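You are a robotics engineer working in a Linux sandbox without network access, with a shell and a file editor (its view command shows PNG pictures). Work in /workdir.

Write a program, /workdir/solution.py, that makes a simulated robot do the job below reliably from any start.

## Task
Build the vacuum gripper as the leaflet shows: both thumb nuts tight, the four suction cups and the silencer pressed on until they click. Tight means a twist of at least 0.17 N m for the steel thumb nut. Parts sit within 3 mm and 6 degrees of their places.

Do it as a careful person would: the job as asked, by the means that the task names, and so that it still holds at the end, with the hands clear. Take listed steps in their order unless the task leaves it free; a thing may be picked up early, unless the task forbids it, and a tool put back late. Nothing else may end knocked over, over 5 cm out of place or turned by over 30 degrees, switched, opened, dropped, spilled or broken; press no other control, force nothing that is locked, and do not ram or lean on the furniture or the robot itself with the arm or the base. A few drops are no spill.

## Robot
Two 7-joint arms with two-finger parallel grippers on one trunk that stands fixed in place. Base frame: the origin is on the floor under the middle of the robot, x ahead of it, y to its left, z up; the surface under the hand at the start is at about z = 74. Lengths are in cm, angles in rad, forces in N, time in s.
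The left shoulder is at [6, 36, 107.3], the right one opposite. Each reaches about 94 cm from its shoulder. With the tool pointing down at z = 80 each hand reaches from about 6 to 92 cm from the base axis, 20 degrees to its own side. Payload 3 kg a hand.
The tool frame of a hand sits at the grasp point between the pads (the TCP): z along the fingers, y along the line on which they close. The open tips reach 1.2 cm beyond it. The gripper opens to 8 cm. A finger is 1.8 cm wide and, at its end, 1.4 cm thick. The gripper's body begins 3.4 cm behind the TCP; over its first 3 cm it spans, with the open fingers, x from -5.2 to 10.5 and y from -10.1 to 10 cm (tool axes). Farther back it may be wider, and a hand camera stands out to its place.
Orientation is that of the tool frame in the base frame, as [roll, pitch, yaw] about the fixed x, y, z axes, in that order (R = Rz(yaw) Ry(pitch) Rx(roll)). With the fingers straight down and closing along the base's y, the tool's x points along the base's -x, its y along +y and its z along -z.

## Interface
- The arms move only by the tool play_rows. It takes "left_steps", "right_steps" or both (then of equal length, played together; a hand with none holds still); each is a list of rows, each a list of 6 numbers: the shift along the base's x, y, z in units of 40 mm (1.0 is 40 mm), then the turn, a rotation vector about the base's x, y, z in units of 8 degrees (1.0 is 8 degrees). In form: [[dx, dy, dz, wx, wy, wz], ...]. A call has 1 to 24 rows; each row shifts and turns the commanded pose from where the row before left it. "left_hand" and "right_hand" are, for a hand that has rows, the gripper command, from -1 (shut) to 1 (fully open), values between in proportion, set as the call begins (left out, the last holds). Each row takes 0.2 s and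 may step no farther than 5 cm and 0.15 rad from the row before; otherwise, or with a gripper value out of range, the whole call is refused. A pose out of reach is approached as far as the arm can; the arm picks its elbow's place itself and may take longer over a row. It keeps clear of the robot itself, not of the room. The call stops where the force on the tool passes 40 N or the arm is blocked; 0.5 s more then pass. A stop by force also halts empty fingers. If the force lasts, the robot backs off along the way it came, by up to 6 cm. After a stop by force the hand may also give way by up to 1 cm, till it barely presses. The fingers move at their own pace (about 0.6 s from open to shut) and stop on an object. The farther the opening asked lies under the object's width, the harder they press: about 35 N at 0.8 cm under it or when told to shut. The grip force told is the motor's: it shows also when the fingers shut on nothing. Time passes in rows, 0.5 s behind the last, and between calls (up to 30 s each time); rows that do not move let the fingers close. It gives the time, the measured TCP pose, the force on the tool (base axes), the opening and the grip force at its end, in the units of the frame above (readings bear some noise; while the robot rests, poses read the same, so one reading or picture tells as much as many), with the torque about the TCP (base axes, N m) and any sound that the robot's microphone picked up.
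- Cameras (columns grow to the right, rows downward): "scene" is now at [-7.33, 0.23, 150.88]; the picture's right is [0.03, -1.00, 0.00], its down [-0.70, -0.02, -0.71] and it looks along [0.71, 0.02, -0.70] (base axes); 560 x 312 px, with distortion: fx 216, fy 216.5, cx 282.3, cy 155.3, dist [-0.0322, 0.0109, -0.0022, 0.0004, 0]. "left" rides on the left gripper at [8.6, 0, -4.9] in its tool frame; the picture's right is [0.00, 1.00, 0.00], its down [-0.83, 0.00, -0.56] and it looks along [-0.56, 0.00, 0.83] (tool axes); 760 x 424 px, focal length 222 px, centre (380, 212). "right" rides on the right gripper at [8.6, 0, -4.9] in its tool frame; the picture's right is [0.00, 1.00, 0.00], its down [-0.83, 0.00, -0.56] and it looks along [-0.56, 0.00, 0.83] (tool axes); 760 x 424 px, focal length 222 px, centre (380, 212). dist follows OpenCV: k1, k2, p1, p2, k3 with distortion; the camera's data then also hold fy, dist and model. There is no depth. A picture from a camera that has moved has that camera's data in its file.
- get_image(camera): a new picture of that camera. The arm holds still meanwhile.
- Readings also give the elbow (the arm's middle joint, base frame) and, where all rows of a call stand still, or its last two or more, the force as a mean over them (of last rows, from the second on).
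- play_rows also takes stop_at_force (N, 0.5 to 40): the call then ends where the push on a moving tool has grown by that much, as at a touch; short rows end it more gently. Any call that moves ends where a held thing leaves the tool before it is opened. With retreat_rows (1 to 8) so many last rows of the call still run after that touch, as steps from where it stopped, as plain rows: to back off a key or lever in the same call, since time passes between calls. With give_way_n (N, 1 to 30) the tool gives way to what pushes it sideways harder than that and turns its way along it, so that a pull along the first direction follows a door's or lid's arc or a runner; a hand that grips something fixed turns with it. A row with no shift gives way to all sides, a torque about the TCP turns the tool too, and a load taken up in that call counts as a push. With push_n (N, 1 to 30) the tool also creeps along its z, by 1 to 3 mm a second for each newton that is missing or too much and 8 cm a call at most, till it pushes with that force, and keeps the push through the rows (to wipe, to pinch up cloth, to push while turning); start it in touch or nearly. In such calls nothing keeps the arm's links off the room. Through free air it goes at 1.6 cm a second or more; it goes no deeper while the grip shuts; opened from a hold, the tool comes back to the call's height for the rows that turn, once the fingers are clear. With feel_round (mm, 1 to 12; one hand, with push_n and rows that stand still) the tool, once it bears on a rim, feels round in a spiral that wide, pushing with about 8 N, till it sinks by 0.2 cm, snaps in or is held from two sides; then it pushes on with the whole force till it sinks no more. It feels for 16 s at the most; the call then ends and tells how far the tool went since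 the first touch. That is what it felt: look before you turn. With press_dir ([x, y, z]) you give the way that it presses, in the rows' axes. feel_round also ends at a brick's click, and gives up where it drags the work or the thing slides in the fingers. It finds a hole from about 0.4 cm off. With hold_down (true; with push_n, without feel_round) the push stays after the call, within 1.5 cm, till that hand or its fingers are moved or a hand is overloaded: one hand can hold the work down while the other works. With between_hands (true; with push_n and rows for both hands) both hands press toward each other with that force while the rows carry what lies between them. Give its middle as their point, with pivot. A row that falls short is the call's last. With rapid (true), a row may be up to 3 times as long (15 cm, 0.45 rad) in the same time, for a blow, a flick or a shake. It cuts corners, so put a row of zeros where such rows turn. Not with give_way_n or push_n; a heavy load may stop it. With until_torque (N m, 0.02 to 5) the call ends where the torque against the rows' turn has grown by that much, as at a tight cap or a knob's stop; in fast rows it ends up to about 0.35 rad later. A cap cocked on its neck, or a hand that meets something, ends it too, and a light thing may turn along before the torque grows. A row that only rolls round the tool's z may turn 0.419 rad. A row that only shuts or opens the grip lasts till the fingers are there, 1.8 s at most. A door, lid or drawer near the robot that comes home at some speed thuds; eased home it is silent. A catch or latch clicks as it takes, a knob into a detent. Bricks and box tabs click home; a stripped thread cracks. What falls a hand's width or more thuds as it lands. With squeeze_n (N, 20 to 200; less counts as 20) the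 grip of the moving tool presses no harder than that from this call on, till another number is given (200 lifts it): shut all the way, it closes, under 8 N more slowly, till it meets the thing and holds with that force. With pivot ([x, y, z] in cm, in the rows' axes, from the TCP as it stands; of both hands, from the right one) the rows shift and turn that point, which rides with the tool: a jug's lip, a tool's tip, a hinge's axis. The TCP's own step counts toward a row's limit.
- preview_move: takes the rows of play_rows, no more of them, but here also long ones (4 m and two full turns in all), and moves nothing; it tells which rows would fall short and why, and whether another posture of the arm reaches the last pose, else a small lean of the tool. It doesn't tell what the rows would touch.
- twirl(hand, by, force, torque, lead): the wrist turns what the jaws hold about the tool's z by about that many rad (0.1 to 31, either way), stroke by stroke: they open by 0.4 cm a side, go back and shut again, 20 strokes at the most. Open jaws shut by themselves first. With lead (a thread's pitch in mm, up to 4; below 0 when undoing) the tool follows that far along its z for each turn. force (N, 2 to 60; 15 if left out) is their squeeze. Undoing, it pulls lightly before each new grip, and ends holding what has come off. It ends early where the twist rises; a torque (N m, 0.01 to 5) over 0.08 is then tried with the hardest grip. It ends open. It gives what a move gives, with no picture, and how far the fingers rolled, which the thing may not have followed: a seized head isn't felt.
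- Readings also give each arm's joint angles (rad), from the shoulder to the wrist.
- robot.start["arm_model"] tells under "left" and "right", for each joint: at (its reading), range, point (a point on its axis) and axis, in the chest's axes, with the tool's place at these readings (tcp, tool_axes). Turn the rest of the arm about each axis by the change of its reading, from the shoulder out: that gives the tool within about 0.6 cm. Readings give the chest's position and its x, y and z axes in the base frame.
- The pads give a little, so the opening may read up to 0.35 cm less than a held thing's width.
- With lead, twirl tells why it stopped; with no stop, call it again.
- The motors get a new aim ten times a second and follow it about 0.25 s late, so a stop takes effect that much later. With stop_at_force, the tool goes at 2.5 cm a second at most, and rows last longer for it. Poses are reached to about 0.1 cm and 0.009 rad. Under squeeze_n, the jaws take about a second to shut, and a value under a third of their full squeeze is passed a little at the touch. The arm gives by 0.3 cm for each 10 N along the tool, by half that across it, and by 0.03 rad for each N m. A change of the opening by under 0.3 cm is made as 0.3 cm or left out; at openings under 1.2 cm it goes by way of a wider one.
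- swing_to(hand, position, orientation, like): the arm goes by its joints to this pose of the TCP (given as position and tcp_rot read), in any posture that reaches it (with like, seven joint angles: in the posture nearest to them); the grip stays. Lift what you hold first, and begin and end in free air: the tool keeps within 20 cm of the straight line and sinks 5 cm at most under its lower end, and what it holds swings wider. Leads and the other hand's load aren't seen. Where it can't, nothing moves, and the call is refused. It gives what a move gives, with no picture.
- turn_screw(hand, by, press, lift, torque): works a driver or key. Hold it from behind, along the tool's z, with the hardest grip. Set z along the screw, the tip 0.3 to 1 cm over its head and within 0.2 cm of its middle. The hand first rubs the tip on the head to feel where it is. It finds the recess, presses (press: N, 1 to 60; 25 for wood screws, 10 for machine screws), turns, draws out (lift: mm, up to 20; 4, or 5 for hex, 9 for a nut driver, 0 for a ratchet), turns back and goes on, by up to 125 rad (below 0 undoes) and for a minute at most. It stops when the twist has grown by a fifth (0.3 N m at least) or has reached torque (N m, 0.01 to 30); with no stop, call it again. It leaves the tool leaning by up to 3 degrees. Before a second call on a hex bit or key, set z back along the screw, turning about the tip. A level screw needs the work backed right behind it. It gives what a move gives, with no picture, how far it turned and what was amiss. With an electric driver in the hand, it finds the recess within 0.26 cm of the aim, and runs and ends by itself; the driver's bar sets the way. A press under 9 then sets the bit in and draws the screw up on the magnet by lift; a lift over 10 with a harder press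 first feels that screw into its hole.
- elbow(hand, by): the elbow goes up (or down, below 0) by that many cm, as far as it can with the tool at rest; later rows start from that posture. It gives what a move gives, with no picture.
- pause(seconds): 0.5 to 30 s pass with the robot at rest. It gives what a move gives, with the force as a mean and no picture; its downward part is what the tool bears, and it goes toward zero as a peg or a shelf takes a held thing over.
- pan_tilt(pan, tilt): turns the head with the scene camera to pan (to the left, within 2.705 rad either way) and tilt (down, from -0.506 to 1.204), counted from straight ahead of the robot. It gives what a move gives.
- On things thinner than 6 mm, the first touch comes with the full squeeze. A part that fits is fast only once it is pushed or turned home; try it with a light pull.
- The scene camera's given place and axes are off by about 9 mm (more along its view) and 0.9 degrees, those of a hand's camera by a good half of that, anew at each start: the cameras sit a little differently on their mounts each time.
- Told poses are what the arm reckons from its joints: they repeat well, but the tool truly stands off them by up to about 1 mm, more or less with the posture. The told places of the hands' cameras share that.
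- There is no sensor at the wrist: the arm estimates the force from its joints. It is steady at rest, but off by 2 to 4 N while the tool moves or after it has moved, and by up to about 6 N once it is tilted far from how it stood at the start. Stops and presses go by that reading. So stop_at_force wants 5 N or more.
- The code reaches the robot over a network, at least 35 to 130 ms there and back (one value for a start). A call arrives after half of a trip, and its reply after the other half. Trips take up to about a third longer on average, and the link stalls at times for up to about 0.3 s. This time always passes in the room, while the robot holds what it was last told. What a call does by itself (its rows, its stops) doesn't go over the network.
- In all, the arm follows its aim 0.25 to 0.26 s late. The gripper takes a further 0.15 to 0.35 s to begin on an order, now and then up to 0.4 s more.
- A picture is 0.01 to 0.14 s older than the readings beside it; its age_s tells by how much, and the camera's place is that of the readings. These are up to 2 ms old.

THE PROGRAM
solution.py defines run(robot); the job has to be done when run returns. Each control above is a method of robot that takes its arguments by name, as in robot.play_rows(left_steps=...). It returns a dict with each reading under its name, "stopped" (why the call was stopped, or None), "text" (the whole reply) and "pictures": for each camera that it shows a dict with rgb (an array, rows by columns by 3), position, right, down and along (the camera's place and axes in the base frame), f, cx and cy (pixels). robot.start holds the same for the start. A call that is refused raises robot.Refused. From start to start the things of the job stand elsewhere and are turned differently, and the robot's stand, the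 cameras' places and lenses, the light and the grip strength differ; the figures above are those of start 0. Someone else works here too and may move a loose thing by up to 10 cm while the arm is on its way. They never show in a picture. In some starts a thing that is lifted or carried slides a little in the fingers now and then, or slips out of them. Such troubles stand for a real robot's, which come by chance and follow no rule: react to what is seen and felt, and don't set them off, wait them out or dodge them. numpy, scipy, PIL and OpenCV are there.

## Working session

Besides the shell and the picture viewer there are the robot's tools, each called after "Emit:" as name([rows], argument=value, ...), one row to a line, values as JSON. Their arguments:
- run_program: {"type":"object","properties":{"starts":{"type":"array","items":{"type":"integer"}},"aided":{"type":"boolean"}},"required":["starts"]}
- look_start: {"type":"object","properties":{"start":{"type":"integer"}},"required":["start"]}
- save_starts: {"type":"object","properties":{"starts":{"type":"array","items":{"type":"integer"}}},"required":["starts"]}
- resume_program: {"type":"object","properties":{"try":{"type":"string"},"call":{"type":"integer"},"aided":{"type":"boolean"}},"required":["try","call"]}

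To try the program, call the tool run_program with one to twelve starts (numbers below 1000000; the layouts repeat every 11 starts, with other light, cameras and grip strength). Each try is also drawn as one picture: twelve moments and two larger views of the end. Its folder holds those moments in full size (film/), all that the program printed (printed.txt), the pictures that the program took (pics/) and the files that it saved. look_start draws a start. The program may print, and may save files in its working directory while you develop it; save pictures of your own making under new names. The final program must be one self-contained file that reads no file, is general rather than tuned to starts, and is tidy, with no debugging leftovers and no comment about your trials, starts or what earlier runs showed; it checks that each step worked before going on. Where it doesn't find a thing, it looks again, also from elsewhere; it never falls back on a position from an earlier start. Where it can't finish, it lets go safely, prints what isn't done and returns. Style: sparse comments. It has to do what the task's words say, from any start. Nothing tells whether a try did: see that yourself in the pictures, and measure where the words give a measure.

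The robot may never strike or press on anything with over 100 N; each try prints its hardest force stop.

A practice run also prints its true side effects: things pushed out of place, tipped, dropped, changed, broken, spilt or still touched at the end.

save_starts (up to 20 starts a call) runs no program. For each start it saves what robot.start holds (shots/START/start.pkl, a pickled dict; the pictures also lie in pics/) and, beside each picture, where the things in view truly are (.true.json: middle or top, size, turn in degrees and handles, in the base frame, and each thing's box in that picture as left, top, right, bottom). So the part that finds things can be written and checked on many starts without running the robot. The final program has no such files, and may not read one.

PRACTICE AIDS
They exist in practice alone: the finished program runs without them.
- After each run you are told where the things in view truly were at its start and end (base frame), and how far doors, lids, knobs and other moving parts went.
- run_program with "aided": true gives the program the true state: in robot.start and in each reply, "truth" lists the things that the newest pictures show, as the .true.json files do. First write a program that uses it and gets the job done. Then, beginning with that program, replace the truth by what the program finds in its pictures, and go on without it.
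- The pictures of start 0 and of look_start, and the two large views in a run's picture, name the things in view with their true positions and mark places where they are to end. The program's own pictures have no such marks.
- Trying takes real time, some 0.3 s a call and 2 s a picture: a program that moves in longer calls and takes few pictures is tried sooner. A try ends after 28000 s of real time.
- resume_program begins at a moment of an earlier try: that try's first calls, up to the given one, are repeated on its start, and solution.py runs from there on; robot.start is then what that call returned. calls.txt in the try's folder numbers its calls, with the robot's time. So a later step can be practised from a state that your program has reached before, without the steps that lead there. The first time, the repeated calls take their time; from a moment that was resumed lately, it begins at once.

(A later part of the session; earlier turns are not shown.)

```bash
cd /workdir/dev; cat p1_motion.py p2_shapes.py
```

```text
"""Builds the vacuum gripper: stems, clamp bars, thumb nuts, suction cups, silencer. Lengths in cm."""
import heapq
import itertools

import cv2
import numpy as np
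from scipy import ndimage
from scipy.optimize import least_squares
from scipy.spatial.transform import Rotation

X, Y, Z = np.eye(3)
DOWN = np.diag([-1.0, 1.0, -1.0])
SIDES = ("left", "right")
TABLE = 74.0
TIP = 1.2
WRIST = 6.5


class Trouble(Exception):
    """A step went wrong; the bench is looked over again before going on."""


# ---------------------------------------------------------------- geometry

def unit(v):
    return v / np.maximum(np.linalg.norm(v, axis=-1, keepdims=True), 1e-9)


def rot(v):
    return cv2.Rodrigues(np.asarray(v, float))[0]


def rotvec(R):
    return Rotation.from_matrix(R).as_rotvec()


def pose(R=np.eye(3), p=(0, 0, 0)):
    T = np.eye(4)
    T[:3, :3], T[:3, 3] = R, p
    return T


def inv(T):
    return pose(T[:3, :3].T, -T[:3, :3].T @ T[:3, 3])


def apply(T, points):
    return np.asarray(points, float) @ T[:3, :3].T + T[:3, 3]


def shifted(T, d):
    return pose(T[:3, :3], T[:3, 3] + d)


def at_height(T, z):
    return shifted(T, Z * (z - T[2, 3]))


def backed(T, d):
    return shifted(T, -d * T[:3, 2])


def turned(T, v, about):
    R = rot(v)
    return pose(R @ T[:3, :3], R @ (T[:3, 3] - about) + about)


def swing(a, b):
    """Rotation vector of the shortest turn from direction a to b."""
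    c = np.cross(a, b)
    return unit(c) * np.arctan2(np.linalg.norm(c), a @ b)


def tool(p, yaw=0.0, pitch=0.0, roll=0.0):
    """Tool pose; a pitch above 0 lowers the camera's side."""
    return pose(rot(Z * yaw) @ rot(-Y * pitch) @ rot(X * roll) @ DOWN, p)


def wrap(a):
    return (a + np.pi) % (2 * np.pi) - np.pi


# ---------------------------------------------------------------- arms

class Arm:
    def __init__(self, bot, side):
        start = bot.robot.start
        model = start["arm_model"][side]
        points, z = np.array(model["point"]), np.array(model["tool_axes"])[2]
        hand = np.array(model["tcp"]) - points[4]
        self.bot, self.side = bot, side
        self.shoulder = np.array(start["chest position"]) + points[1]
        self.out = np.sign(self.shoulder[1])
        self.span = np.linalg.norm(points[3] - points[1]) + np.linalg.norm(points[4] - points[3])
        self.drop = hand @ z
        self.offset = np.linalg.norm(hand - self.drop * z)
        self.sense = -np.sign(np.array(model["axis"][6]) @ z)
        self.limits = model["range"][6]
        self.stroke = self.limits[1] - self.limits[0] - 0.5
        self.rest = tool([44, 46 * self.out, 97])
        self.camera = Camera()
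        self.width = 8.0
        self.held = None

    def read(self, name):
        return self.bot.reading[f"{self.side}_{name}"]

    @property
    def pose(self):
        return pose(Rotation.from_euler("xyz", self.read("tcp_rot")).as_matrix(), self.read("position"))

    @property
    def parked(self):
        return np.linalg.norm(self.pose[:3, 3] - self.rest[:3, 3]) < 2

    def wrist(self, T):
        """Wrist point, reach to spare and last joint's angle for tool poses T."""
        z = T[..., :3, 2]
        flange = T[..., :3, 3] - self.drop * z
        u = flange - self.shoulder
        u = unit(u - z * (u * z).sum(-1, keepdims=True))
        point = flange - self.offset * u
        x = -T[..., :3, 0]
        angle = self.sense * np.arctan2((np.cross(u, x) * -z).sum(-1), (u * x).sum(-1))
        middle = np.mean(self.limits)
        return point, self.span - np.linalg.norm(point - self.shoulder, axis=-1), wrap(angle - middle) + middle

    def strain(self, T, spare=0.8):
        """A cost for tool poses T that grows toward the arm's limits and is infinite beyond them."""
        _, left, angle = self.wrist(T)
        room = np.minimum(angle - self.limits[0], self.limits[1] - angle)
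        cost = 0.6 * np.maximum(2.5 - left, 0) + 3 * np.maximum(0.8 - left, 0) + np.maximum(0.7 - room, 0)
        return np.where((left > spare) & (room > 0.2) & (T[..., 1, 3] * self.out > -21), cost, np.inf)

    def gets_to(self, points, spare=1.2):
        """Whether the tool reaches these points while it points down."""
        T = np.broadcast_to(tool((0, 0, 0)), (*points.shape[:-1], 4, 4)).copy()
        T[..., :3, 3] = points
        return (self.wrist(T)[1] > spare) & (points[..., 1] * self.out > -20)

    def between(self, A, B, step=4.8, turn=0.4):
        """Poses from A to B, rolling the way round that the last joint allows."""
        lean = swing(A[:3, 2], B[:3, 2])
        rest = A[:3, :3].T @ rot(-lean) @ B[:3, :3]
        roll = np.arctan2(rest[1, 0], rest[0, 0])
        if abs(roll) > 0.3:
            wanted = self.sense * (self.wrist(A)[2] - self.wrist(B)[2])
            roll = wanted + wrap(roll - wanted)
        shift = B[:3, 3] - A[:3, 3]
        n = max(1, int(np.ceil(max(np.linalg.norm(shift) / step, np.hypot(roll, np.linalg.norm(lean)) / turn))))
        return [pose(rot(lean * f) @ A[:3, :3] @ rot(Z * roll * f), A[:3, 3] + shift * f)
                for f in np.arange(1, n + 1) / n]

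    def route(self, *goals, step=4.8, wait=0, settle=0):
        """Poses through the goals, with a short rest at each corner."""
        poses = [self.pose] * (1 + wait)
        for goal in goals:
            if len(poses) > 1 + wait and np.allclose(goal, poses[-1], atol=0.02):
                continue
            poses += [poses[-1]] * (len(poses) > 1 + wait) + self.between(poses[-1], goal, step)
        return poses + [poses[-1]] * settle

    def move(self, *goals, width=None, step=4.8, wait=0, settle=0, **options):
        return self.bot.play({self: self.route(*goals, step=step, wait=wait, settle=settle)}, {self: width}, **options)

    def shift(self, d, **options):
        return self.move(shifted(self.pose, d), **options)

    def stroke_left(self, T):
        """How far the upright tool can still turn clockwise from T."""
        return self.sense * (self.wrist(T)[2] - np.mean(self.limits)) + self.stroke / 2

    def twist(self, angle, rate, push):
        """Shuts the fingers, bears down and turns clockwise."""
        T, n = shifted(self.pose, -push * Z), int(np.ceil(angle / rate))
        turns = [turned(T, -Z * angle * k / n, T[:3, 3]) for k in range(n + 1)]
        return self.bot.play({self: [self.pose] * 5 + turns + turns[-1:] * 3}, {self: 0}, rapid=False)

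    def trim(self, goal):
        """Takes out what the last move missed of its goal."""
        for _ in range(2):
            error = inv(self.pose) @ goal
            if np.linalg.norm(error[:3, 3]) > 0.035 or np.linalg.norm(rotvec(error[:3, :3])) > 0.008:
                self.move(goal, settle=1)

    def grip(self, width):
        self.move(width=width, wait=1)
        return self.read("opening")

    def look(self):
        picture = self.bot.robot.get_image(camera=self.side)["pictures"][self.side]
        view = View(picture, self.camera, self.pose, self.read("opening"))
        keep(view, picture, self)  #dbg
        return view


class Bot:
    def __init__(self, robot):
        self.robot, self.reading = robot, robot.start
        self.arms = [Arm(self, side) for side in SIDES]
        self.sounds = ""

    def other(self, arm):
        return self.arms[arm is self.arms[0]]

    def note(self, reading):
        self.reading = reading
        self.sounds += " ".join(line for line in reading["text"].split("\n") if line.startswith("heard"))
        noted(self)  #dbg

    @staticmethod
    def rows(poses):
        return np.array([np.r_[(B[:3, 3] - A[:3, 3]) / 4, np.degrees(rotvec(B[:3, :3] @ A[:3, :3].T)) / 8]
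                         for A, B in zip(poses, poses[1:])]).round(5)

    def can_play(self, arm, route):
        rows = self.rows(route[::len(route) // 24 + 1] + route[-1:])[:24]
        text = self.robot.preview_move(**{f"{arm.side}_steps": rows.tolist()})["text"]
        self.calls += 1  #dbg
        if "short" in text: say(self, "  preview", arm.side, text[:300])  #dbg
        return "short" not in text

    def play(self, routes, widths=None, **options):
        """Runs the arms through their poses; returns why it stopped, if it did."""
        n = max(len(route) for route in routes.values())
        for first in range(0, n - 1, 24):
            call = {}
            for arm, route in routes.items():
                rows = self.rows((route + route[-1:] * (n - len(route)))[first:first + 25])
                call[f"{arm.side}_steps"] = rows.tolist()
                if np.radians(8) * np.linalg.norm(rows[:, 3:], axis=1).max() > 0.148:
                    call["rapid"] = True
                width = (widths or {}).get(arm)
                if width is not None and width != arm.width:
                    call[f"{arm.side}_hand"], arm.width = float(np.clip(width / 4 - 1, -1, 1)), width
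            self.note(self.robot.play_rows(**{**call, **options}))
            if self.reading["stopped"]:
                return self.reading["stopped"]
        return None


# ---------------------------------------------------------------- shapes

SOCKETS = [(x, y) for y in (-2.9, 2.9) for x in (-4.6, 4.6)]
STUDS = [(0, -2.9), (0, 2.9)]
PORT = (8.16, 0)
DECK = 1.8
ROUND = np.linspace(0, 2 * np.pi, 32, endpoint=False)


def radial(angles):
    return np.stack([np.cos(angles), np.sin(angles), 0 * angles], -1)


def grid(*axes):
    return np.stack(np.meshgrid(*axes, indexing="ij"), -1)


def box_distance(boxes, p):
    """Distance from points p to the nearest box (rows of low and high corner); below 0 inside."""
    nearest = np.inf
    for box in boxes:
        d = np.maximum(box[:3] - p, p - box[3:])
        outside = np.sqrt((np.maximum(d, 0) ** 2).sum(-1))
        nearest = np.minimum(nearest, np.where(outside > 0, outside, d.max(-1)))
    return nearest


def corners(boxes):
    return np.vstack([grid(*zip(box[:3], box[3:])).reshape(-1, 3) for box in boxes])


def box_surface(box, spacing):
    p = grid(*(np.linspace(a, b, 2 + int((b - a) / spacing)) for a, b in zip(box[:3], box[3:]))).reshape(-1, 3)
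    return p[box_distance([box], p) > -1e-6]


def line_edges(a, b, n1, n2, crease=False, spacing=0.25):
    """Edge samples as rows of point, step along the edge, both faces' normals and crease flag."""
    n = max(1, int(round(np.linalg.norm(b - a) / spacing)))
    return np.array([np.r_[a + (b - a) * f, (b - a) / n, n1, n2, crease] for f in (np.arange(n) + 0.5) / n])


def ring_edges(r, centre, n1=(0, 1), n2=(1, 0), crease=True):
    u = radial(ROUND)
    step = np.cross(Z, u) * r * ROUND[1]
    return np.c_[centre + r * u, step, n1[0] * u + n1[1] * Z, n2[0] * u + n2[1] * Z, np.full(len(u), crease)]


def outline_edges(corners, z, crease):
    corners = [np.array([x, y, z]) for x, y in corners]
    return np.vstack([line_edges(a, b, Z if z else -Z, unit(np.cross(b - a, Z)), crease)
                      for a, b in zip(corners, corners[1:] + corners[:1])])


class Shape:
    """A solid given by boxes or by a turned profile of (radius, height) pairs."""

    def __init__(self, boxes=(), profile=(), edges=None, coloured=9.0):
        self.boxes, self.profile, self.scale = np.array(boxes, float), np.array(profile, float), np.ones(3)
        if len(profile):
            r, h = self.profile.max(0)
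            self.low, self.high = np.array([-r, -r, 0]), np.array([r, r, h])
        else:
            self.low, self.high = self.boxes[:, :3].min(0), self.boxes[:, 3:].max(0)
        self.middle, self.radius = (self.low + self.high) / 2, np.linalg.norm(self.high - self.low) / 2
        self.cloud = np.vstack([r * radial(ROUND[::3]) + z * Z for r, z in self.rings(0.5)] +
                               [box_surface(box, 0.6) for box in self.boxes])
        self.edges = self.turned_edges() if edges is None else edges
        self.edges = self.edges[self.edges[:, 2] <= coloured]

    def rings(self, spacing):
        return [a + (b - a) * f for a, b in zip(self.profile, self.profile[1:]) if b[1] > a[1]
                for f in np.linspace(0, 1, 2 + int((b[1] - a[1]) / spacing))]

    def turned_edges(self):
        points = np.vstack([[0, 0], self.profile, [0, self.high[2]]])
        normals = unit(np.diff(points, axis=0)[:, ::-1] * [1, -1])
        rows = []
        for k, (r, z) in enumerate(self.profile):
            (r1, z1), (r2, z2) = normals[k], normals[k + 1]
            if r1 * z2 - z1 * r2 > 0:
                rows.append(ring_edges(r, z * Z, normals[k], normals[k + 1], False))
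            far, top = points[k + 2]
            if top > z:
                rows += [line_edges(r * u + z * Z, far * u + top * Z, r2 * v + z2 * Z, r2 * w + z2 * Z)
                         for u, v, w in zip(*(radial(ROUND + d * ROUND[1]) for d in (0, -0.5, 0.5)))]
        return np.vstack(rows)

    def distance(self, p):
        if not len(self.profile):
            return box_distance(self.boxes, p)
        p = p / self.scale
        radius = np.interp(p[..., 2], self.profile[:, 1], self.profile[:, 0])
        return np.maximum(np.hypot(p[..., 0], p[..., 1]) - radius, abs(p[..., 2] - self.middle[2]) - self.middle[2])

    def layer(self, inner, outer, spacing):
        """Points whose distance from the surface lies between inner and outer."""
        axes = [m + spacing * np.arange(-n, n + 1) for m, n in
                zip(self.middle, ((self.high - self.middle + max(outer, 0)) // spacing).astype(int))]
        p = grid(*axes).reshape(-1, 3)
        d = self.distance(p)
        return p[(d > inner) & (d <= outer)]


def manifold_shape():
    outline = [(-6.2, -4.5), (6.2, -4.5), (6.2, -1.6), (9.8, -1.6), (9.8, 1.6), (6.2, 1.6), (6.2, 4.5), (-6.2, 4.5)]
    boxes = [(-6.2, -4.5, 0, 6.2, 4.5, DECK), (6.2, -1.6, 0, 9.8, 1.6, DECK)]
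    boxes += [(x - 0.3, y - 0.3, DECK, x + 0.3, y + 0.3, 4.4) for x, y in STUDS]
    edges = [outline_edges(outline, DECK, True), ring_edges(0.34, (*PORT, DECK))]
    edges += [ring_edges(0.89, (x, y, DECK)) for x, y in SOCKETS]
    return Shape(boxes, edges=np.vstack(edges))


def bar_shape():
    outline = [(-5.9, -1.1), (5.9, -1.1), (5.9, 1.1), (-5.9, 1.1)]
    edges = [outline_edges(outline, z, False) for z in (0, 1)]
    edges += [ring_edges(r, (x, 0, 1)) for x, r in ((-4.6, 0.66), (0, 0.37), (4.6, 0.66))]
    return Shape([(-5.9, -1.1, 0, 5.9, 1.1, 1)], edges=np.vstack(edges))


def hand_boxes(opening):
    """Fingers, body, camera and wrist flange in the tool frame."""
    w = opening / 2
    finger = np.array([(-0.9, w, -0.6, 0.9, w + 1.45, TIP), (-1.0, w, -1.5, 1.0, w + 1.95, -0.6),
                       (-1.1, w, -3.4, 1.1, w + 2.65, -1.5)])
    body = [(-2.2, -10.2, -4.6, 2.2, 10.2, -3.4), (-3.2, -10.2, -11, 3.2, 10.2, -4.6), (-5.3, -2.2, -9, -3, 2.2, -4.8),
            (3, -1.6, -11, 11, 1.6, -3.8), (-4.5, -4.5, -16, 4.5, 4.5, -11)]
    return np.vstack([finger, finger[:, [0, 4, 2, 3, 1, 5]] * [1, -1, 1, 1, -1, 1], body])


SHAPES = {
    "manifold": manifold_shape(),
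    "bar": bar_shape(),
    "stem": Shape(profile=[(0.68, 0), (0.79, 0.13), (0.79, 0.85), (0.6, 0.85), (0.6, 3.38), (0.39, 3.38), (0.39, 3.95),
                           (0.3, 4.3)], coloured=3.4),
    "cup": Shape(profile=[(0.66, 0), (0.74, 0.1), (0.74, 1.1), (1.03, 1.33), (0.62, 1.67), (1.2, 2.2)]),
    "silencer": Shape(profile=[(0.28, 0), (0.28, 1.2), (0.64, 1.2), (0.75, 1.35), (0.75, 3.1), (0.62, 3.3)]),
    "nut": Shape(profile=[(1.25, 0), (1.25, 1.4)], edges=np.vstack([ring_edges(r, 1.4 * Z) for r in (1.25, 0.32)])),
}


def squashed(width):
    """A cup as it looks between fingers that close along its y."""
    shape = Shape(profile=SHAPES["cup"].profile)
    shape.scale = np.array([1, min(width / 2.3, 1), 1])
    shape.edges[:, :6] *= np.tile(shape.scale, 2)
    shape.edges[:, 6:12] = unit(shape.edges[:, 6:12].reshape(-1, 2, 3) / shape.scale).reshape(-1, 6)
    return shape


class Thing:
    def __init__(self, kind, T, shape=None, slots=()):
        self.kind, self.T, self.shape, self.slots = kind, T, shape or SHAPES[kind], slots
        self.support = self.score = self.moves = 0

    def at(self, T):
        return Thing(self.kind, T, self.shape, self.slots)

    def pieces(self, without=None):
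        """The thing itself and whatever is mounted on it."""
        mounted = [slot.part(self) for slot in self.slots if slot.filled and slot is not without]
        return [Thing(self.kind, self.T) if self.slots else self] + mounted

    @property
    def middle(self):
        return apply(self.T, self.shape.middle)

    @property
    def cloud(self):
        return apply(self.T, self.shape.cloud)

    @property
    def upright(self):
        return self.T[2, 2] > 0.99

    @property
    def toppled(self):
        return self.T[2, 2] < 0.4

    def distance(self, points):
        return self.shape.distance(apply(inv(self.T), points))
```

```bash
cd /workdir/dev; cat p3_vision.py p4_find.py
```

```text
# ---------------------------------------------------------------- pictures

CONTRAST = {"stem": (-0.65, 0.35, 0.55), "cup": (-0.7, 0.5, 0.2), "silencer": (-0.6, 1.4, -0.8), "bar": (0, 1, 0)}
MOUNT_SPREAD = np.array([0.35, 0.35, 0.6] + [0.008] * 3)
FLAT = (0.5, 0.5, 0, 0, 0, 0.2)
LOOSE = (0.4, 0.4, 0.3, 0.15, 0.15, 0.2)


class Camera:
    """What is learnt about a hand camera: its mounting error and the table's colour in it."""

    def __init__(self):
        self.error, self.table = np.zeros(6), None


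class View:
    def __init__(self, picture, camera, hand, opening):
        self.camera, self.hand, self.fingers = camera, hand, hand_boxes(opening)[:6]
        self.told = pose(np.column_stack([picture[k] for k in ("right", "down", "along")]), picture["position"])
        self.f, self.centre = picture["f"], np.array([picture["cx"], picture["cy"]]) - 0.5
        self.image = cv2.GaussianBlur(picture["rgb"].astype(np.float32), (0, 0), 0.5)
        self.masks = self.classify()

    @property
    def T(self):
        return self.told @ pose(rot(self.camera.error[3:]), self.camera.error[:3])

    def project(self, points):
        c = apply(inv(self.T), points)
        return self.f * c[..., :2] / np.maximum(c[..., 2:], 0.5) + self.centre, c

    def back_project(self, pixels, z):
        T = self.T
        rays = np.c_[(pixels - self.centre) / self.f, np.ones(len(pixels))] @ T[:3, :3].T
        return T[:3, 3] + rays * ((z - T[2, 3]) / np.minimum(rays[:, 2], -1e-3))[:, None]

    def sample(self, image, pixels):
        """Values at the nearest pixels; 0 outside the picture."""
        x, y = (np.clip(pixels[..., k] + 0.5, 0, image.shape[1 - k] - 1).astype(int) for k in (0, 1))
        return image[y, x] * self.usable[y, x]

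    def classify(self):
        usable = np.zeros(self.image.shape[:2], np.uint8)
        usable[3:-3, 3:-3] = 1
        for box in self.fingers:
            corners = grid(*zip(box[:3] - [0.3, 0.3, 1.5], box[3:] + [0.6, 0.3, 0.3])).reshape(-1, 3)
            cv2.fillConvexPoly(usable, cv2.convexHull(self.project(apply(self.hand, corners))[0].astype(np.int32)), 0)
        usable[-12:] = 0
        self.usable = usable > 0
        log = np.log(cv2.GaussianBlur(self.image, (0, 0), 0.6) + 6)
        log[..., [0, 2]] -= log[..., 1:2]
        if self.camera.table is None:
            pixels = self.project(grid(np.arange(58, 92), np.arange(-40, 40), [TABLE]).reshape(-1, 3))[0]
            self.camera.table = np.median(log[tuple(pixels[self.sample(usable, pixels) > 0].astype(int).T[::-1])], 0)
        red, light, blue = np.moveaxis(log - self.camera.table, -1, 0)
        other = (red + blue > 0.17) | (abs(red - blue) > 0.17) | (light < -1.2)
        striped = cv2.dilate(((blue - red > 0.2) & (blue > 0.25)).astype(np.uint8), np.ones((13, 13))) > 0
        return {"any": other, "cup": red > 0.5, "stem": (blue < -0.2) & (red < 0.5) & (red - blue > 0.3) & (light < 0.05),
                "silencer": striped & (blue > 0.1), "bar": other & (light < -0.3) & (abs(red - blue) < 0.2)}

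    def outline(self, thing, others):
        """The visible edge samples of a thing: points, pixels, outward normals, weights, crease flags."""
        R, eye, rows = thing.T[:3, :3], self.T[:3, 3], thing.shape.edges
        points = apply(thing.T, rows[:, :3])
        sight = unit(eye - points)
        front1, front2 = (((rows[:, k:k + 3] @ R.T) * sight).sum(1) > 0 for k in (6, 9))
        crease = rows[:, 12] > 0
        pixels, c = self.project(points)
        size = self.image.shape[1::-1]
        seen = np.where(crease, front1, front1 != front2) & (c[:, 2] > 3) & \
            ((pixels > 8) & (pixels < np.array(size) - 14)).all(1)
        rows, points, sight, pixels, crease = rows[seen], points[seen], sight[seen], pixels[seen], crease[seen]
        out = unit(rows[:, 6:9] + rows[:, 9:12]) @ R.T
        ray = points[:, None] + sight[:, None] * np.arange(0.3, 12, 0.3)[:, None]
        seen = box_distance(self.fingers, apply(inv(self.hand), ray)).min(1, initial=9) > 0.2
        for other in others:
            if other is not thing and np.linalg.norm(other.middle - thing.middle) < 8 + other.shape.radius + thing.shape.radius:
                seen &= other.distance(ray).min(1, initial=9) > 0.08
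        if len(thing.shape.profile):
            side = unit(out - sight * (out * sight).sum(1, keepdims=True))
            ray = (points + 0.07 * side)[:, None] + sight[:, None] * np.arange(-4, 4, 0.15)[:, None]
            seen &= crease | (thing.distance(ray).min(1, initial=9) > 0)
        step = self.project(points + rows[:, 3:6] @ R.T)[0] - pixels
        normal = unit(step[:, ::-1] * [1, -1])
        across = np.cross(rows[:, 3:6] @ R.T, sight)
        across *= np.sign((across * out).sum(1))[:, None]
        normal *= np.where(((self.project(points + 0.05 * unit(across))[0] - pixels) * normal).sum(1) < 0, -1, 1)[:, None]
        weight = np.minimum(np.linalg.norm(step, axis=1) / 4, 1)
        return [a[seen] for a in (points, pixels, normal, weight, crease)]

    def edge_offsets(self, kind, pixels, normals, crease, reach):
        """How far along the normals the picture's edges lie, and how clear they are."""
        t = np.arange(-reach - 1, reach + 1.01, 0.25)
        at = (pixels[:, None] + t[:, None] * normals[:, None]).astype(np.float32)
        profile = cv2.remap(self.image, at[..., 0], at[..., 1], cv2.INTER_CUBIC)
        slope, t = (profile[:, 6:] - profile[:, :-6]) * np.exp(4.8 - self.camera.table[1]), t[3:-3]
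        strength = np.linalg.norm(slope, axis=2)
        if kind in CONTRAST:
            strength = np.where(crease[:, None], strength, np.maximum(slope @ CONTRAST[kind], 0))
        n, j = np.arange(len(pixels)), (strength * np.exp(-0.5 * (t / reach) ** 2)).argmax(1)
        for _ in range(3):
            j = np.clip(j, 1, len(t) - 2)
            j = j + (strength[n, j + 1] > strength[n, j]) - 1 * (strength[n, j - 1] > strength[n, j])
        inside = (j > 0) & (j < len(t) - 1)
        j = np.clip(j, 1, len(t) - 2)
        a, b, c = (strength[n, j + d] for d in (-1, 0, 1))
        offset = t[j] + 0.25 * np.clip(0.5 * (a - c) / np.minimum(a - 2 * b + c, -1e-3), -1, 1)
        return offset, inside * np.clip((b - 3) / 10, 0, 1)


def fit(views, spreads, others=(), reaches=(5, 4, 3, 2, 2), calibrate=False, axes=np.eye(3)):
    """Moves things till their outlines lie on the pictures' edges; spreads gives each one's freedom."""
    things = list(spreads)
    cameras = list({id(v.camera): v.camera for v in views}.values()) if calibrate else []
    others = [piece for t in others if t not in spreads for piece in t.pieces()]
    size = 6 * (len(things) + len(cameras))
    blocks = [slice(k, k + 6) for k in range(0, size, 6)]
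    moved = np.concatenate([np.zeros(6 * len(things))] + [camera.error for camera in cameras])
    prior = np.diag(np.maximum(np.concatenate([*spreads.values()] + [MOUNT_SPREAD] * len(cameras)), 1e-5) ** -2.0)
    for reach in reaches:
        H, g, pieces = prior.copy(), prior @ moved, [thing.pieces() for thing in things]
        everything = sum(pieces, others)
        for k, thing in enumerate(things):
            good = total = 0.0
            for view, piece in itertools.product(views, pieces[k]):
                T = view.T
                if np.linalg.norm(thing.middle - T[:3, 3]) > (36 if calibrate else 60):
                    continue
                points, pixels, normals, weight, crease = view.outline(piece, everything)
                if len(points) < 6:
                    continue
                offset, clear = view.edge_offsets(piece.kind, pixels, normals, crease, reach)
                weight = weight * (1 if piece.kind == thing.kind else 0.4)
                good, total = good + (weight * clear) @ (abs(offset) < 1.1), total + weight.sum()
                c = view.project(points)[1]
                pull = np.c_[normals, -(normals * c[:, :2]).sum(1) / c[:, 2]] * view.f / c[:, 2:]
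                world = pull @ T[:3, :3].T
                J, index = np.c_[world @ axes, np.cross(points - thing.middle, world) @ axes], np.r_[blocks[k]]
                if calibrate:
                    J = np.c_[J, -pull, -np.cross(c, pull)]
                    index = np.r_[index, blocks[len(things) + cameras.index(view.camera)]]
                w = weight * clear / (1 + (2.5 * offset / reach) ** 2) ** 2
                w *= min(1.0, 60 / max(w.sum(), 1))
                H[np.ix_(index, index)] += (J.T * w) @ J
                g[index] -= (J.T * w) @ offset
            thing.support = good / (total + 3)
        step = np.linalg.solve(H, -g)
        moved += step
        for thing, block in zip(things, blocks):
            thing.T = shifted(turned(thing.T, axes @ step[block][3:], thing.middle), axes @ step[block][:3])
        for camera, block in zip(cameras, blocks[len(things):]):
            camera.error += step[block]


def align_cameras(views):
    """First guess of the mounting errors: coloured parts must lie in the same place in all views."""
    cameras = list({id(v.camera): v.camera for v in views}.values())
    blobs = []
    for view in views:
        found = []
        for label, (kind, height) in enumerate((("cup", 1.25), ("stem", 1.6), ("silencer", 0.75))):
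            _, _, stats, centres = cv2.connectedComponentsWithStats(view.masks[kind].astype(np.uint8))
            for (x, y, w, h, area), pixel in zip(stats[1:], centres[1:]):
                p = view.back_project(pixel[None], TABLE + height)[0]
                far = np.linalg.norm(p - view.T[:3, 3])
                window = np.s_[max(y - 4, 0):y + h + 4, max(x - 4, 0):x + w + 4]
                alone = view.usable[window].all() and view.masks["any"][window].mean() < 0.75
                if alone and far < 42 and 1.0 < area * (far / view.f) ** 2 < 30:
                    found.append((*pixel, TABLE + height, label))
        blobs.append(np.array(found).reshape(-1, 4))
    label = np.concatenate([b[:, 3] for b in blobs])
    source = np.concatenate([np.full(len(b), k) for k, b in enumerate(blobs)])

    def places(x):
        for camera, error in zip(cameras, x.reshape(-1, 6)):
            camera.error = error * MOUNT_SPREAD
        return np.vstack([v.back_project(b[:, :2], b[:, 2])[:, :2] for v, b in zip(views, blobs)])

    x = np.zeros(6 * len(cameras))
    for spread in (1.0, 0.6, 0.3):
        p = places(x)
        near = np.linalg.norm(p[:, None] - p, axis=2) < 2.5 * spread
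        i, j = np.nonzero(near & (label[:, None] == label) & (source[:, None] < source))
        x = least_squares(lambda x: np.r_[np.subtract(*places(x)[[i, j]]).ravel() * 2 / spread, x], x,
                          loss="cauchy", max_nfev=15).x
    places(x)


def evidence(views, kinds, points):
    """For each kind, the share of the views in which the points look like it, and how well they are seen."""
    total, sums = 1e-9, [0.0] * len(kinds)
    for view in views:
        pixels, c = view.project(points)
        w = view.sample(view.usable, pixels) * (c[..., 2] > 3) * (20 / np.maximum(np.linalg.norm(c, axis=-1), 20)) ** 2
        total = total + w
        sums = [s + w * view.sample(view.masks[kind], pixels) for s, kind in zip(sums, kinds)]
    return [np.where(total > 0.15, s / total, np.nan).astype(np.float32) for s in sums] + [total]


# ---------------------------------------------------------------- finding things

CELL = 0.4
CELLS = grid(np.arange(48, 108, CELL), np.arange(-68, 68, CELL), [TABLE])[:, :, 0]
STEPS = [("stem", [pose(p=(x, y, 1.0)) for x, y in SOCKETS]), ("bar", [pose(p=(x, y, DECK)) for x, y in STUDS]),
         ("nut", [pose(p=(x, y, DECK + 1)) for x, y in STUDS]), ("cup", [pose(p=(x, y, 4.4)) for x, y in SOCKETS]),
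         ("silencer", [pose(p=(*PORT, DECK - 1.2))])]


def cell_index(points):
    index = np.rint((points[..., :2] - CELLS[0, 0, :2]) / CELL).astype(int)
    return tuple(np.clip(index[..., k], 0, CELLS.shape[k] - 1) for k in (0, 1))


def distance_map(points):
    free = np.ones(CELLS.shape[:2], bool)
    free[cell_index(points)] = False
    return ndimage.distance_transform_edt(free) * CELL


def table_top(views):
    """Map of the table's top; the views then ignore whatever lies beyond it."""
    labels, _ = ndimage.label(ndimage.binary_opening(evidence(views, ["any"], CELLS)[0] < 0.35, np.ones((5, 5))))
    bare = labels == np.bincount(labels[labels > 0]).argmax()
    top = cv2.fillConvexPoly(np.zeros(bare.shape, np.uint8), cv2.convexHull(np.argwhere(bare)[:, ::-1]), 1) > 0
    for view in views:
        pixels = grid(*(np.arange(n) for n in view.usable.shape))[..., ::-1].reshape(-1, 2)
        view.usable = view.usable & top[cell_index(view.back_project(pixels, TABLE))].reshape(view.usable.shape)
    return top


def rest_poses(kind):
    """The ways in which a turned part can lie on a level top, with its middle over the origin."""
    shape = SHAPES[kind]
    slant = {"cup": 1.36, "stem": 1.645}.get(kind, np.pi / 2)
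    turns = [np.eye(3), rot(X * np.pi)] + [rot(Z * a) @ rot(Y * slant) for a in ROUND]
    rim = np.vstack([r * radial(ROUND) + z * Z for r, z in shape.profile])
    return [pose(R, [*-(R @ shape.middle)[:2], -(rim @ R[2]).min()]) for R in turns]


def settle(thing):
    """Puts a part that is nearly at rest on the table exactly so."""
    lathe = len(thing.shape.profile) > 0
    for rest in rest_poses(thing.kind)[:3] if lathe else [np.eye(4)]:
        heading = thing.T[:3, 2 if lathe else 0]
        T = pose(rot(Z * np.arctan2(heading[1], heading[0])), [*thing.middle[:2], TABLE]) @ rest
        if T[:3, 2] @ thing.T[:3, 2] > np.cos(0.2) and abs(apply(T, thing.shape.middle)[2] - thing.middle[2]) < 0.4:
            thing.T = T


def refit(views, thing, others, slack=0.4, starts=()):
    """Fits a resting thing, if need be from starts to either side, and keeps the best match."""
    others, tries = [t for t in others if t is not thing], []
    along = unit(thing.T[:3, 0 if thing.upright else 2] * [1, 1, 0] + 1e-3 * X)
    sides = (0 * along, along, -along, np.cross(Z, along), np.cross(along, Z))
    for T in starts or [shifted(thing.T, slack * d) for d in sides]:
        tries.append(thing.at(T))
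        fit(views, {tries[-1]: FLAT}, others, reaches=(5, 4, 3, 2, 2))
        if tries[-1].support > 0.8:
            break
    best = max(tries, key=lambda t: t.support)
    thing.T, thing.support = best.T, best.support


def nearest_views(views, point):
    return sorted(views, key=lambda view: -evidence([view], [], point)[0])[:6]


def find_flat(views, kind, count, known, slots=()):
    """Places where the top face of a manifold, bar or nut stands out against the table."""
    shape, height = SHAPES[kind], {"manifold": DECK, "bar": 1.0, "nut": 1.4}[kind]
    kinds = ["any", "bar", "cup", "stem", "silencer"]
    solid, dark, *colours, _ = (np.nan_to_num(e) for e in evidence(views, kinds, CELLS + height * Z))
    inner = {"manifold": solid ** 2, "bar": solid * (solid + dark) / 2, "nut": solid ** 2 - 2 * sum(colours)}[kind]
    outer = solid ** 2
    if known:
        gap = distance_map(np.vstack([thing.cloud for thing in known]))
        inner, outer = np.where(gap < 0.1, 0, inner), np.where(gap < 0.5, 0.3, outer)
    n = int((np.hypot(*np.maximum(shape.high, -shape.low)[:2]) + 1.2) / CELL)
    patch = grid(*[CELL * np.arange(-n, n + 1)] * 2, [0.5])[:, :, 0]
    best, heading = np.full(solid.shape, -1.0), np.zeros(solid.shape)
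    for angle in np.arange(0, {"manifold": 2 * np.pi, "bar": np.pi, "nut": 0.01}[kind], np.radians(5)):
        d = shape.distance(patch @ rot(Z * angle))
        face, ring = d < -0.15, (d > 0.2) & (d < 0.8)
        score = cv2.filter2D(inner.astype(np.float32), -1, face / face.sum()) - \
            cv2.filter2D(outer.astype(np.float32), -1, ring / ring.sum())
        heading[score > best] = angle
        best = np.maximum(best, score)
    found = []
    while len(found) < count + 3 and best.max() > 0.3 and sum(t.support + t.score > 1.35 for t in found) < count:
        k = np.unravel_index(best.argmax(), best.shape)
        thing = Thing(kind, pose(rot(Z * heading[k]), CELLS[k]), slots=slots)
        thing.score = best[k]
        best[thing.distance(CELLS + 0.5 * Z) < (4.0 if kind == "manifold" else 1.0)] = -1
        refit(nearest_views(views, thing.middle), thing, known + found, 0.5)
        found.append(thing)
    return best_of(found, count)


def identify(views, kind, spot, known):
    """The pose that best explains a coloured part near a spot: on the table or else on top of something."""
    shape, spacing, low = SHAPES[kind], 0.2, spot - [4.6, 4.6, 0.8]
    block = np.nan_to_num(evidence(views, [kind], low + grid(*(spacing * np.arange(n) for n in (47, 47, 40))))[0])
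    core, shell = shape.layer(-9, -0.12, 0.3), shape.layer(0.15, 0.5, 0.4)
    tried = []
    for level in (0.0, 1.8, 0.9):
        places = spot + grid(*[np.arange(-1.6, 1.7, spacing)] * 2, [level]).reshape(-1, 3)
        options = []
        for T in rest_poses(kind):
            inside, around = (block[tuple(np.rint((places[:, None] + apply(T, p) - low) / spacing).astype(int).T)].mean(0)
                              for p in (core, shell))
            score = inside - 0.5 * around
            options.append(Thing(kind, shifted(T, places[score.argmax()])))
            options[-1].score = score.max() - 0.15 * (level > 0)
        lying = np.argmax([t.score for t in options[2:]])
        for k in [0, 1] + [2 + (lying + d) % len(ROUND) for d in (0, 16, 2, 18, -2, 14, 8, 24)]:
            if options[k].score > max(t.score for t in options) - 0.25:
                fit(views, {options[k]: LOOSE if level else FLAT}, known, reaches=(5, 4, 3, 2))
                tried.append(options[k])
                if options[k].support > 0.82:
                    return options[k]
        best = max(tried, key=lambda t: t.support + t.score)
        refit(views, best, known)
        if best.support > 0.72:
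            break
    return best


def find_coloured(views, kind, count, known):
    """Stems, cups or silencers, each with the way it lies."""
    cells, found = np.stack([CELLS + h * Z for h in (0.8, 1.7, 2.6)]), []
    heat = ndimage.uniform_filter(np.nan_to_num(evidence(views, [kind], cells)[0]), (1, 2, 2))
    heat -= 0.8 * ndimage.uniform_filter(heat, (1, 15, 15))
    for thing in known:
        if thing.kind == kind:
            heat[thing.distance(cells) < 1.2] = 0
    for _ in range(count + 3):
        if heat.max() < 0.35 or sum(t.support > 0.72 for t in found) >= count:
            break
        spot = cells[np.unravel_index(heat.argmax(), heat.shape)] * [1, 1, 0] + TABLE * Z
        thing = identify(nearest_views(views, spot + Z), kind, spot, known + found)
        heat[(thing.distance(cells) < 0.9) | (np.linalg.norm((cells - spot)[..., :2], axis=-1) < 1.1)] = 0
        if thing.support > 0.45 and all(np.linalg.norm(t.middle - thing.middle) > 1.0 for t in found):
            settle(thing)
            found.append(thing)
    return best_of(found, count)


def best_of(things, count):
    return sorted([t for t in things if t.support + t.score > 1.0], key=lambda t: -t.support - t.score)[:count]


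class Slot:
    """A place on the manifold, and the part that sits there."""

    def __init__(self, kind, place):
        self.kind, self.place = kind, place
        self.filled = self.fast = False
        self.proud = 0.0

    def part(self, manifold):
        return Thing(self.kind, shifted(manifold.T @ self.place, max(self.proud, 0) * Z))


class Bench:
    """What stands where."""

    def __init__(self):
        self.slots = [Slot(kind, place) for kind, places in STEPS for place in places]
        self.manifold, self.loose, self.carried = None, [], None
        self.fixed = self.top = None
        self.calibrated = False

    def seat(self, slot):
        return self.manifold.T @ slot.place

    def things(self):
        return [self.manifold] + self.loose

    def pieces(self, without=None):
        return [t for t in self.manifold.pieces(without) + self.loose if t is not without]

    def obstacles(self, without=None):
        return np.vstack([self.fixed] + [t.cloud for t in self.pieces(without)])

    def next_slots(self):
        """The unfinished places of the leaflet's first unfinished step."""
        todo = [slot for slot in self.slots if not slot.fast]
        return [slot for slot in todo if slot.kind == todo[0].kind]

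    def lacking(self):
        """How many parts of each kind are neither mounted nor found."""
        known = [t.kind for t in self.loose + [self.carried] if t] + [slot.kind for slot in self.slots if slot.filled]
        return {kind: len(places) - known.count(kind) for kind, places in STEPS if known.count(kind) < len(places)}

    def inspect(self, views, slots):
        """Takes back what is believed of these slots where the pictures say otherwise."""
        for slot in slots:
            part = slot.part(self.manifold)
            fit(views, {part: (0.06, 0.06, 0.4, 0.02, 0.02, 0.01)}, self.pieces(slot), reaches=(8, 6, 4, 3, 2))
            self.seen = (self.manifold.support, part.support, part.T[:3, 3] - self.seat(slot)[:3, 3])  #dbg

    def update(self, views):
        """Finds everything anew; returns whether all that is needed was seen."""
        if not self.calibrated:
            align_cameras(views)
        self.top = table_top(views)
        self.manifold, self.loose = next(iter(find_flat(views, "manifold", 1, [], self.slots)), None), []
        if self.manifold is None:
            return False
        for least in (0.7, 0.5):
            for kind in ("bar", "stem", "nut", "cup", "silencer"):
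                if kind in self.lacking():
                    finder = find_flat if kind in ("bar", "nut") else find_coloured
                    self.loose += finder(views, kind, self.lacking()[kind], self.pieces())
                    if not self.calibrated:
                        fit(views, {t: FLAT for t in self.things()}, reaches=(6, 5, 3, 2, 2), calibrate=True)
            for thing in [self.manifold] + self.loose:
                refit(nearest_views(views, thing.middle), thing, self.things())
            self.loose = [t for t in self.loose if t.support > least]
            if not self.lacking():
                break
        self.calibrated = True
        self.map_fixed(views)
        return not self.lacking()

    def map_fixed(self, views):
        """Points on the holders and on the leaflet, which leans back from its foot."""
        solid = (evidence(views, ["any"], CELLS + 0.4 * Z)[0] > 0.85) & ndimage.binary_erosion(self.top, iterations=3)
        solid &= distance_map(np.vstack([t.cloud for t in self.pieces()])) > 0.7
        labels, n = ndimage.label(ndimage.binary_opening(solid, np.ones((4, 4))))
        clouds = [np.zeros((0, 3))]
        for k in range(1, n + 1):
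            area = ndimage.binary_fill_holes(labels == k)
            tall = np.ptp(CELLS[area], axis=0).max() > 20 or CELLS[area][:, 0].max() > 100
            if tall:
                depth = np.maximum.accumulate(area, axis=0).cumsum(0) * CELL
                area, height = depth > 0, 2 * depth
            else:
                height = np.full(area.shape, 1.8)
            rim = area & ~ndimage.binary_erosion(area, border_value=1)
            area[1::2] = area[:, 1::2] = False
            clouds += [CELLS[m] + f * height[m, None] * Z for m, f in ((area, 1), (rim, 1), (rim, 0.6), (rim, 0.2))]
        self.fixed = np.vstack(clouds)
```

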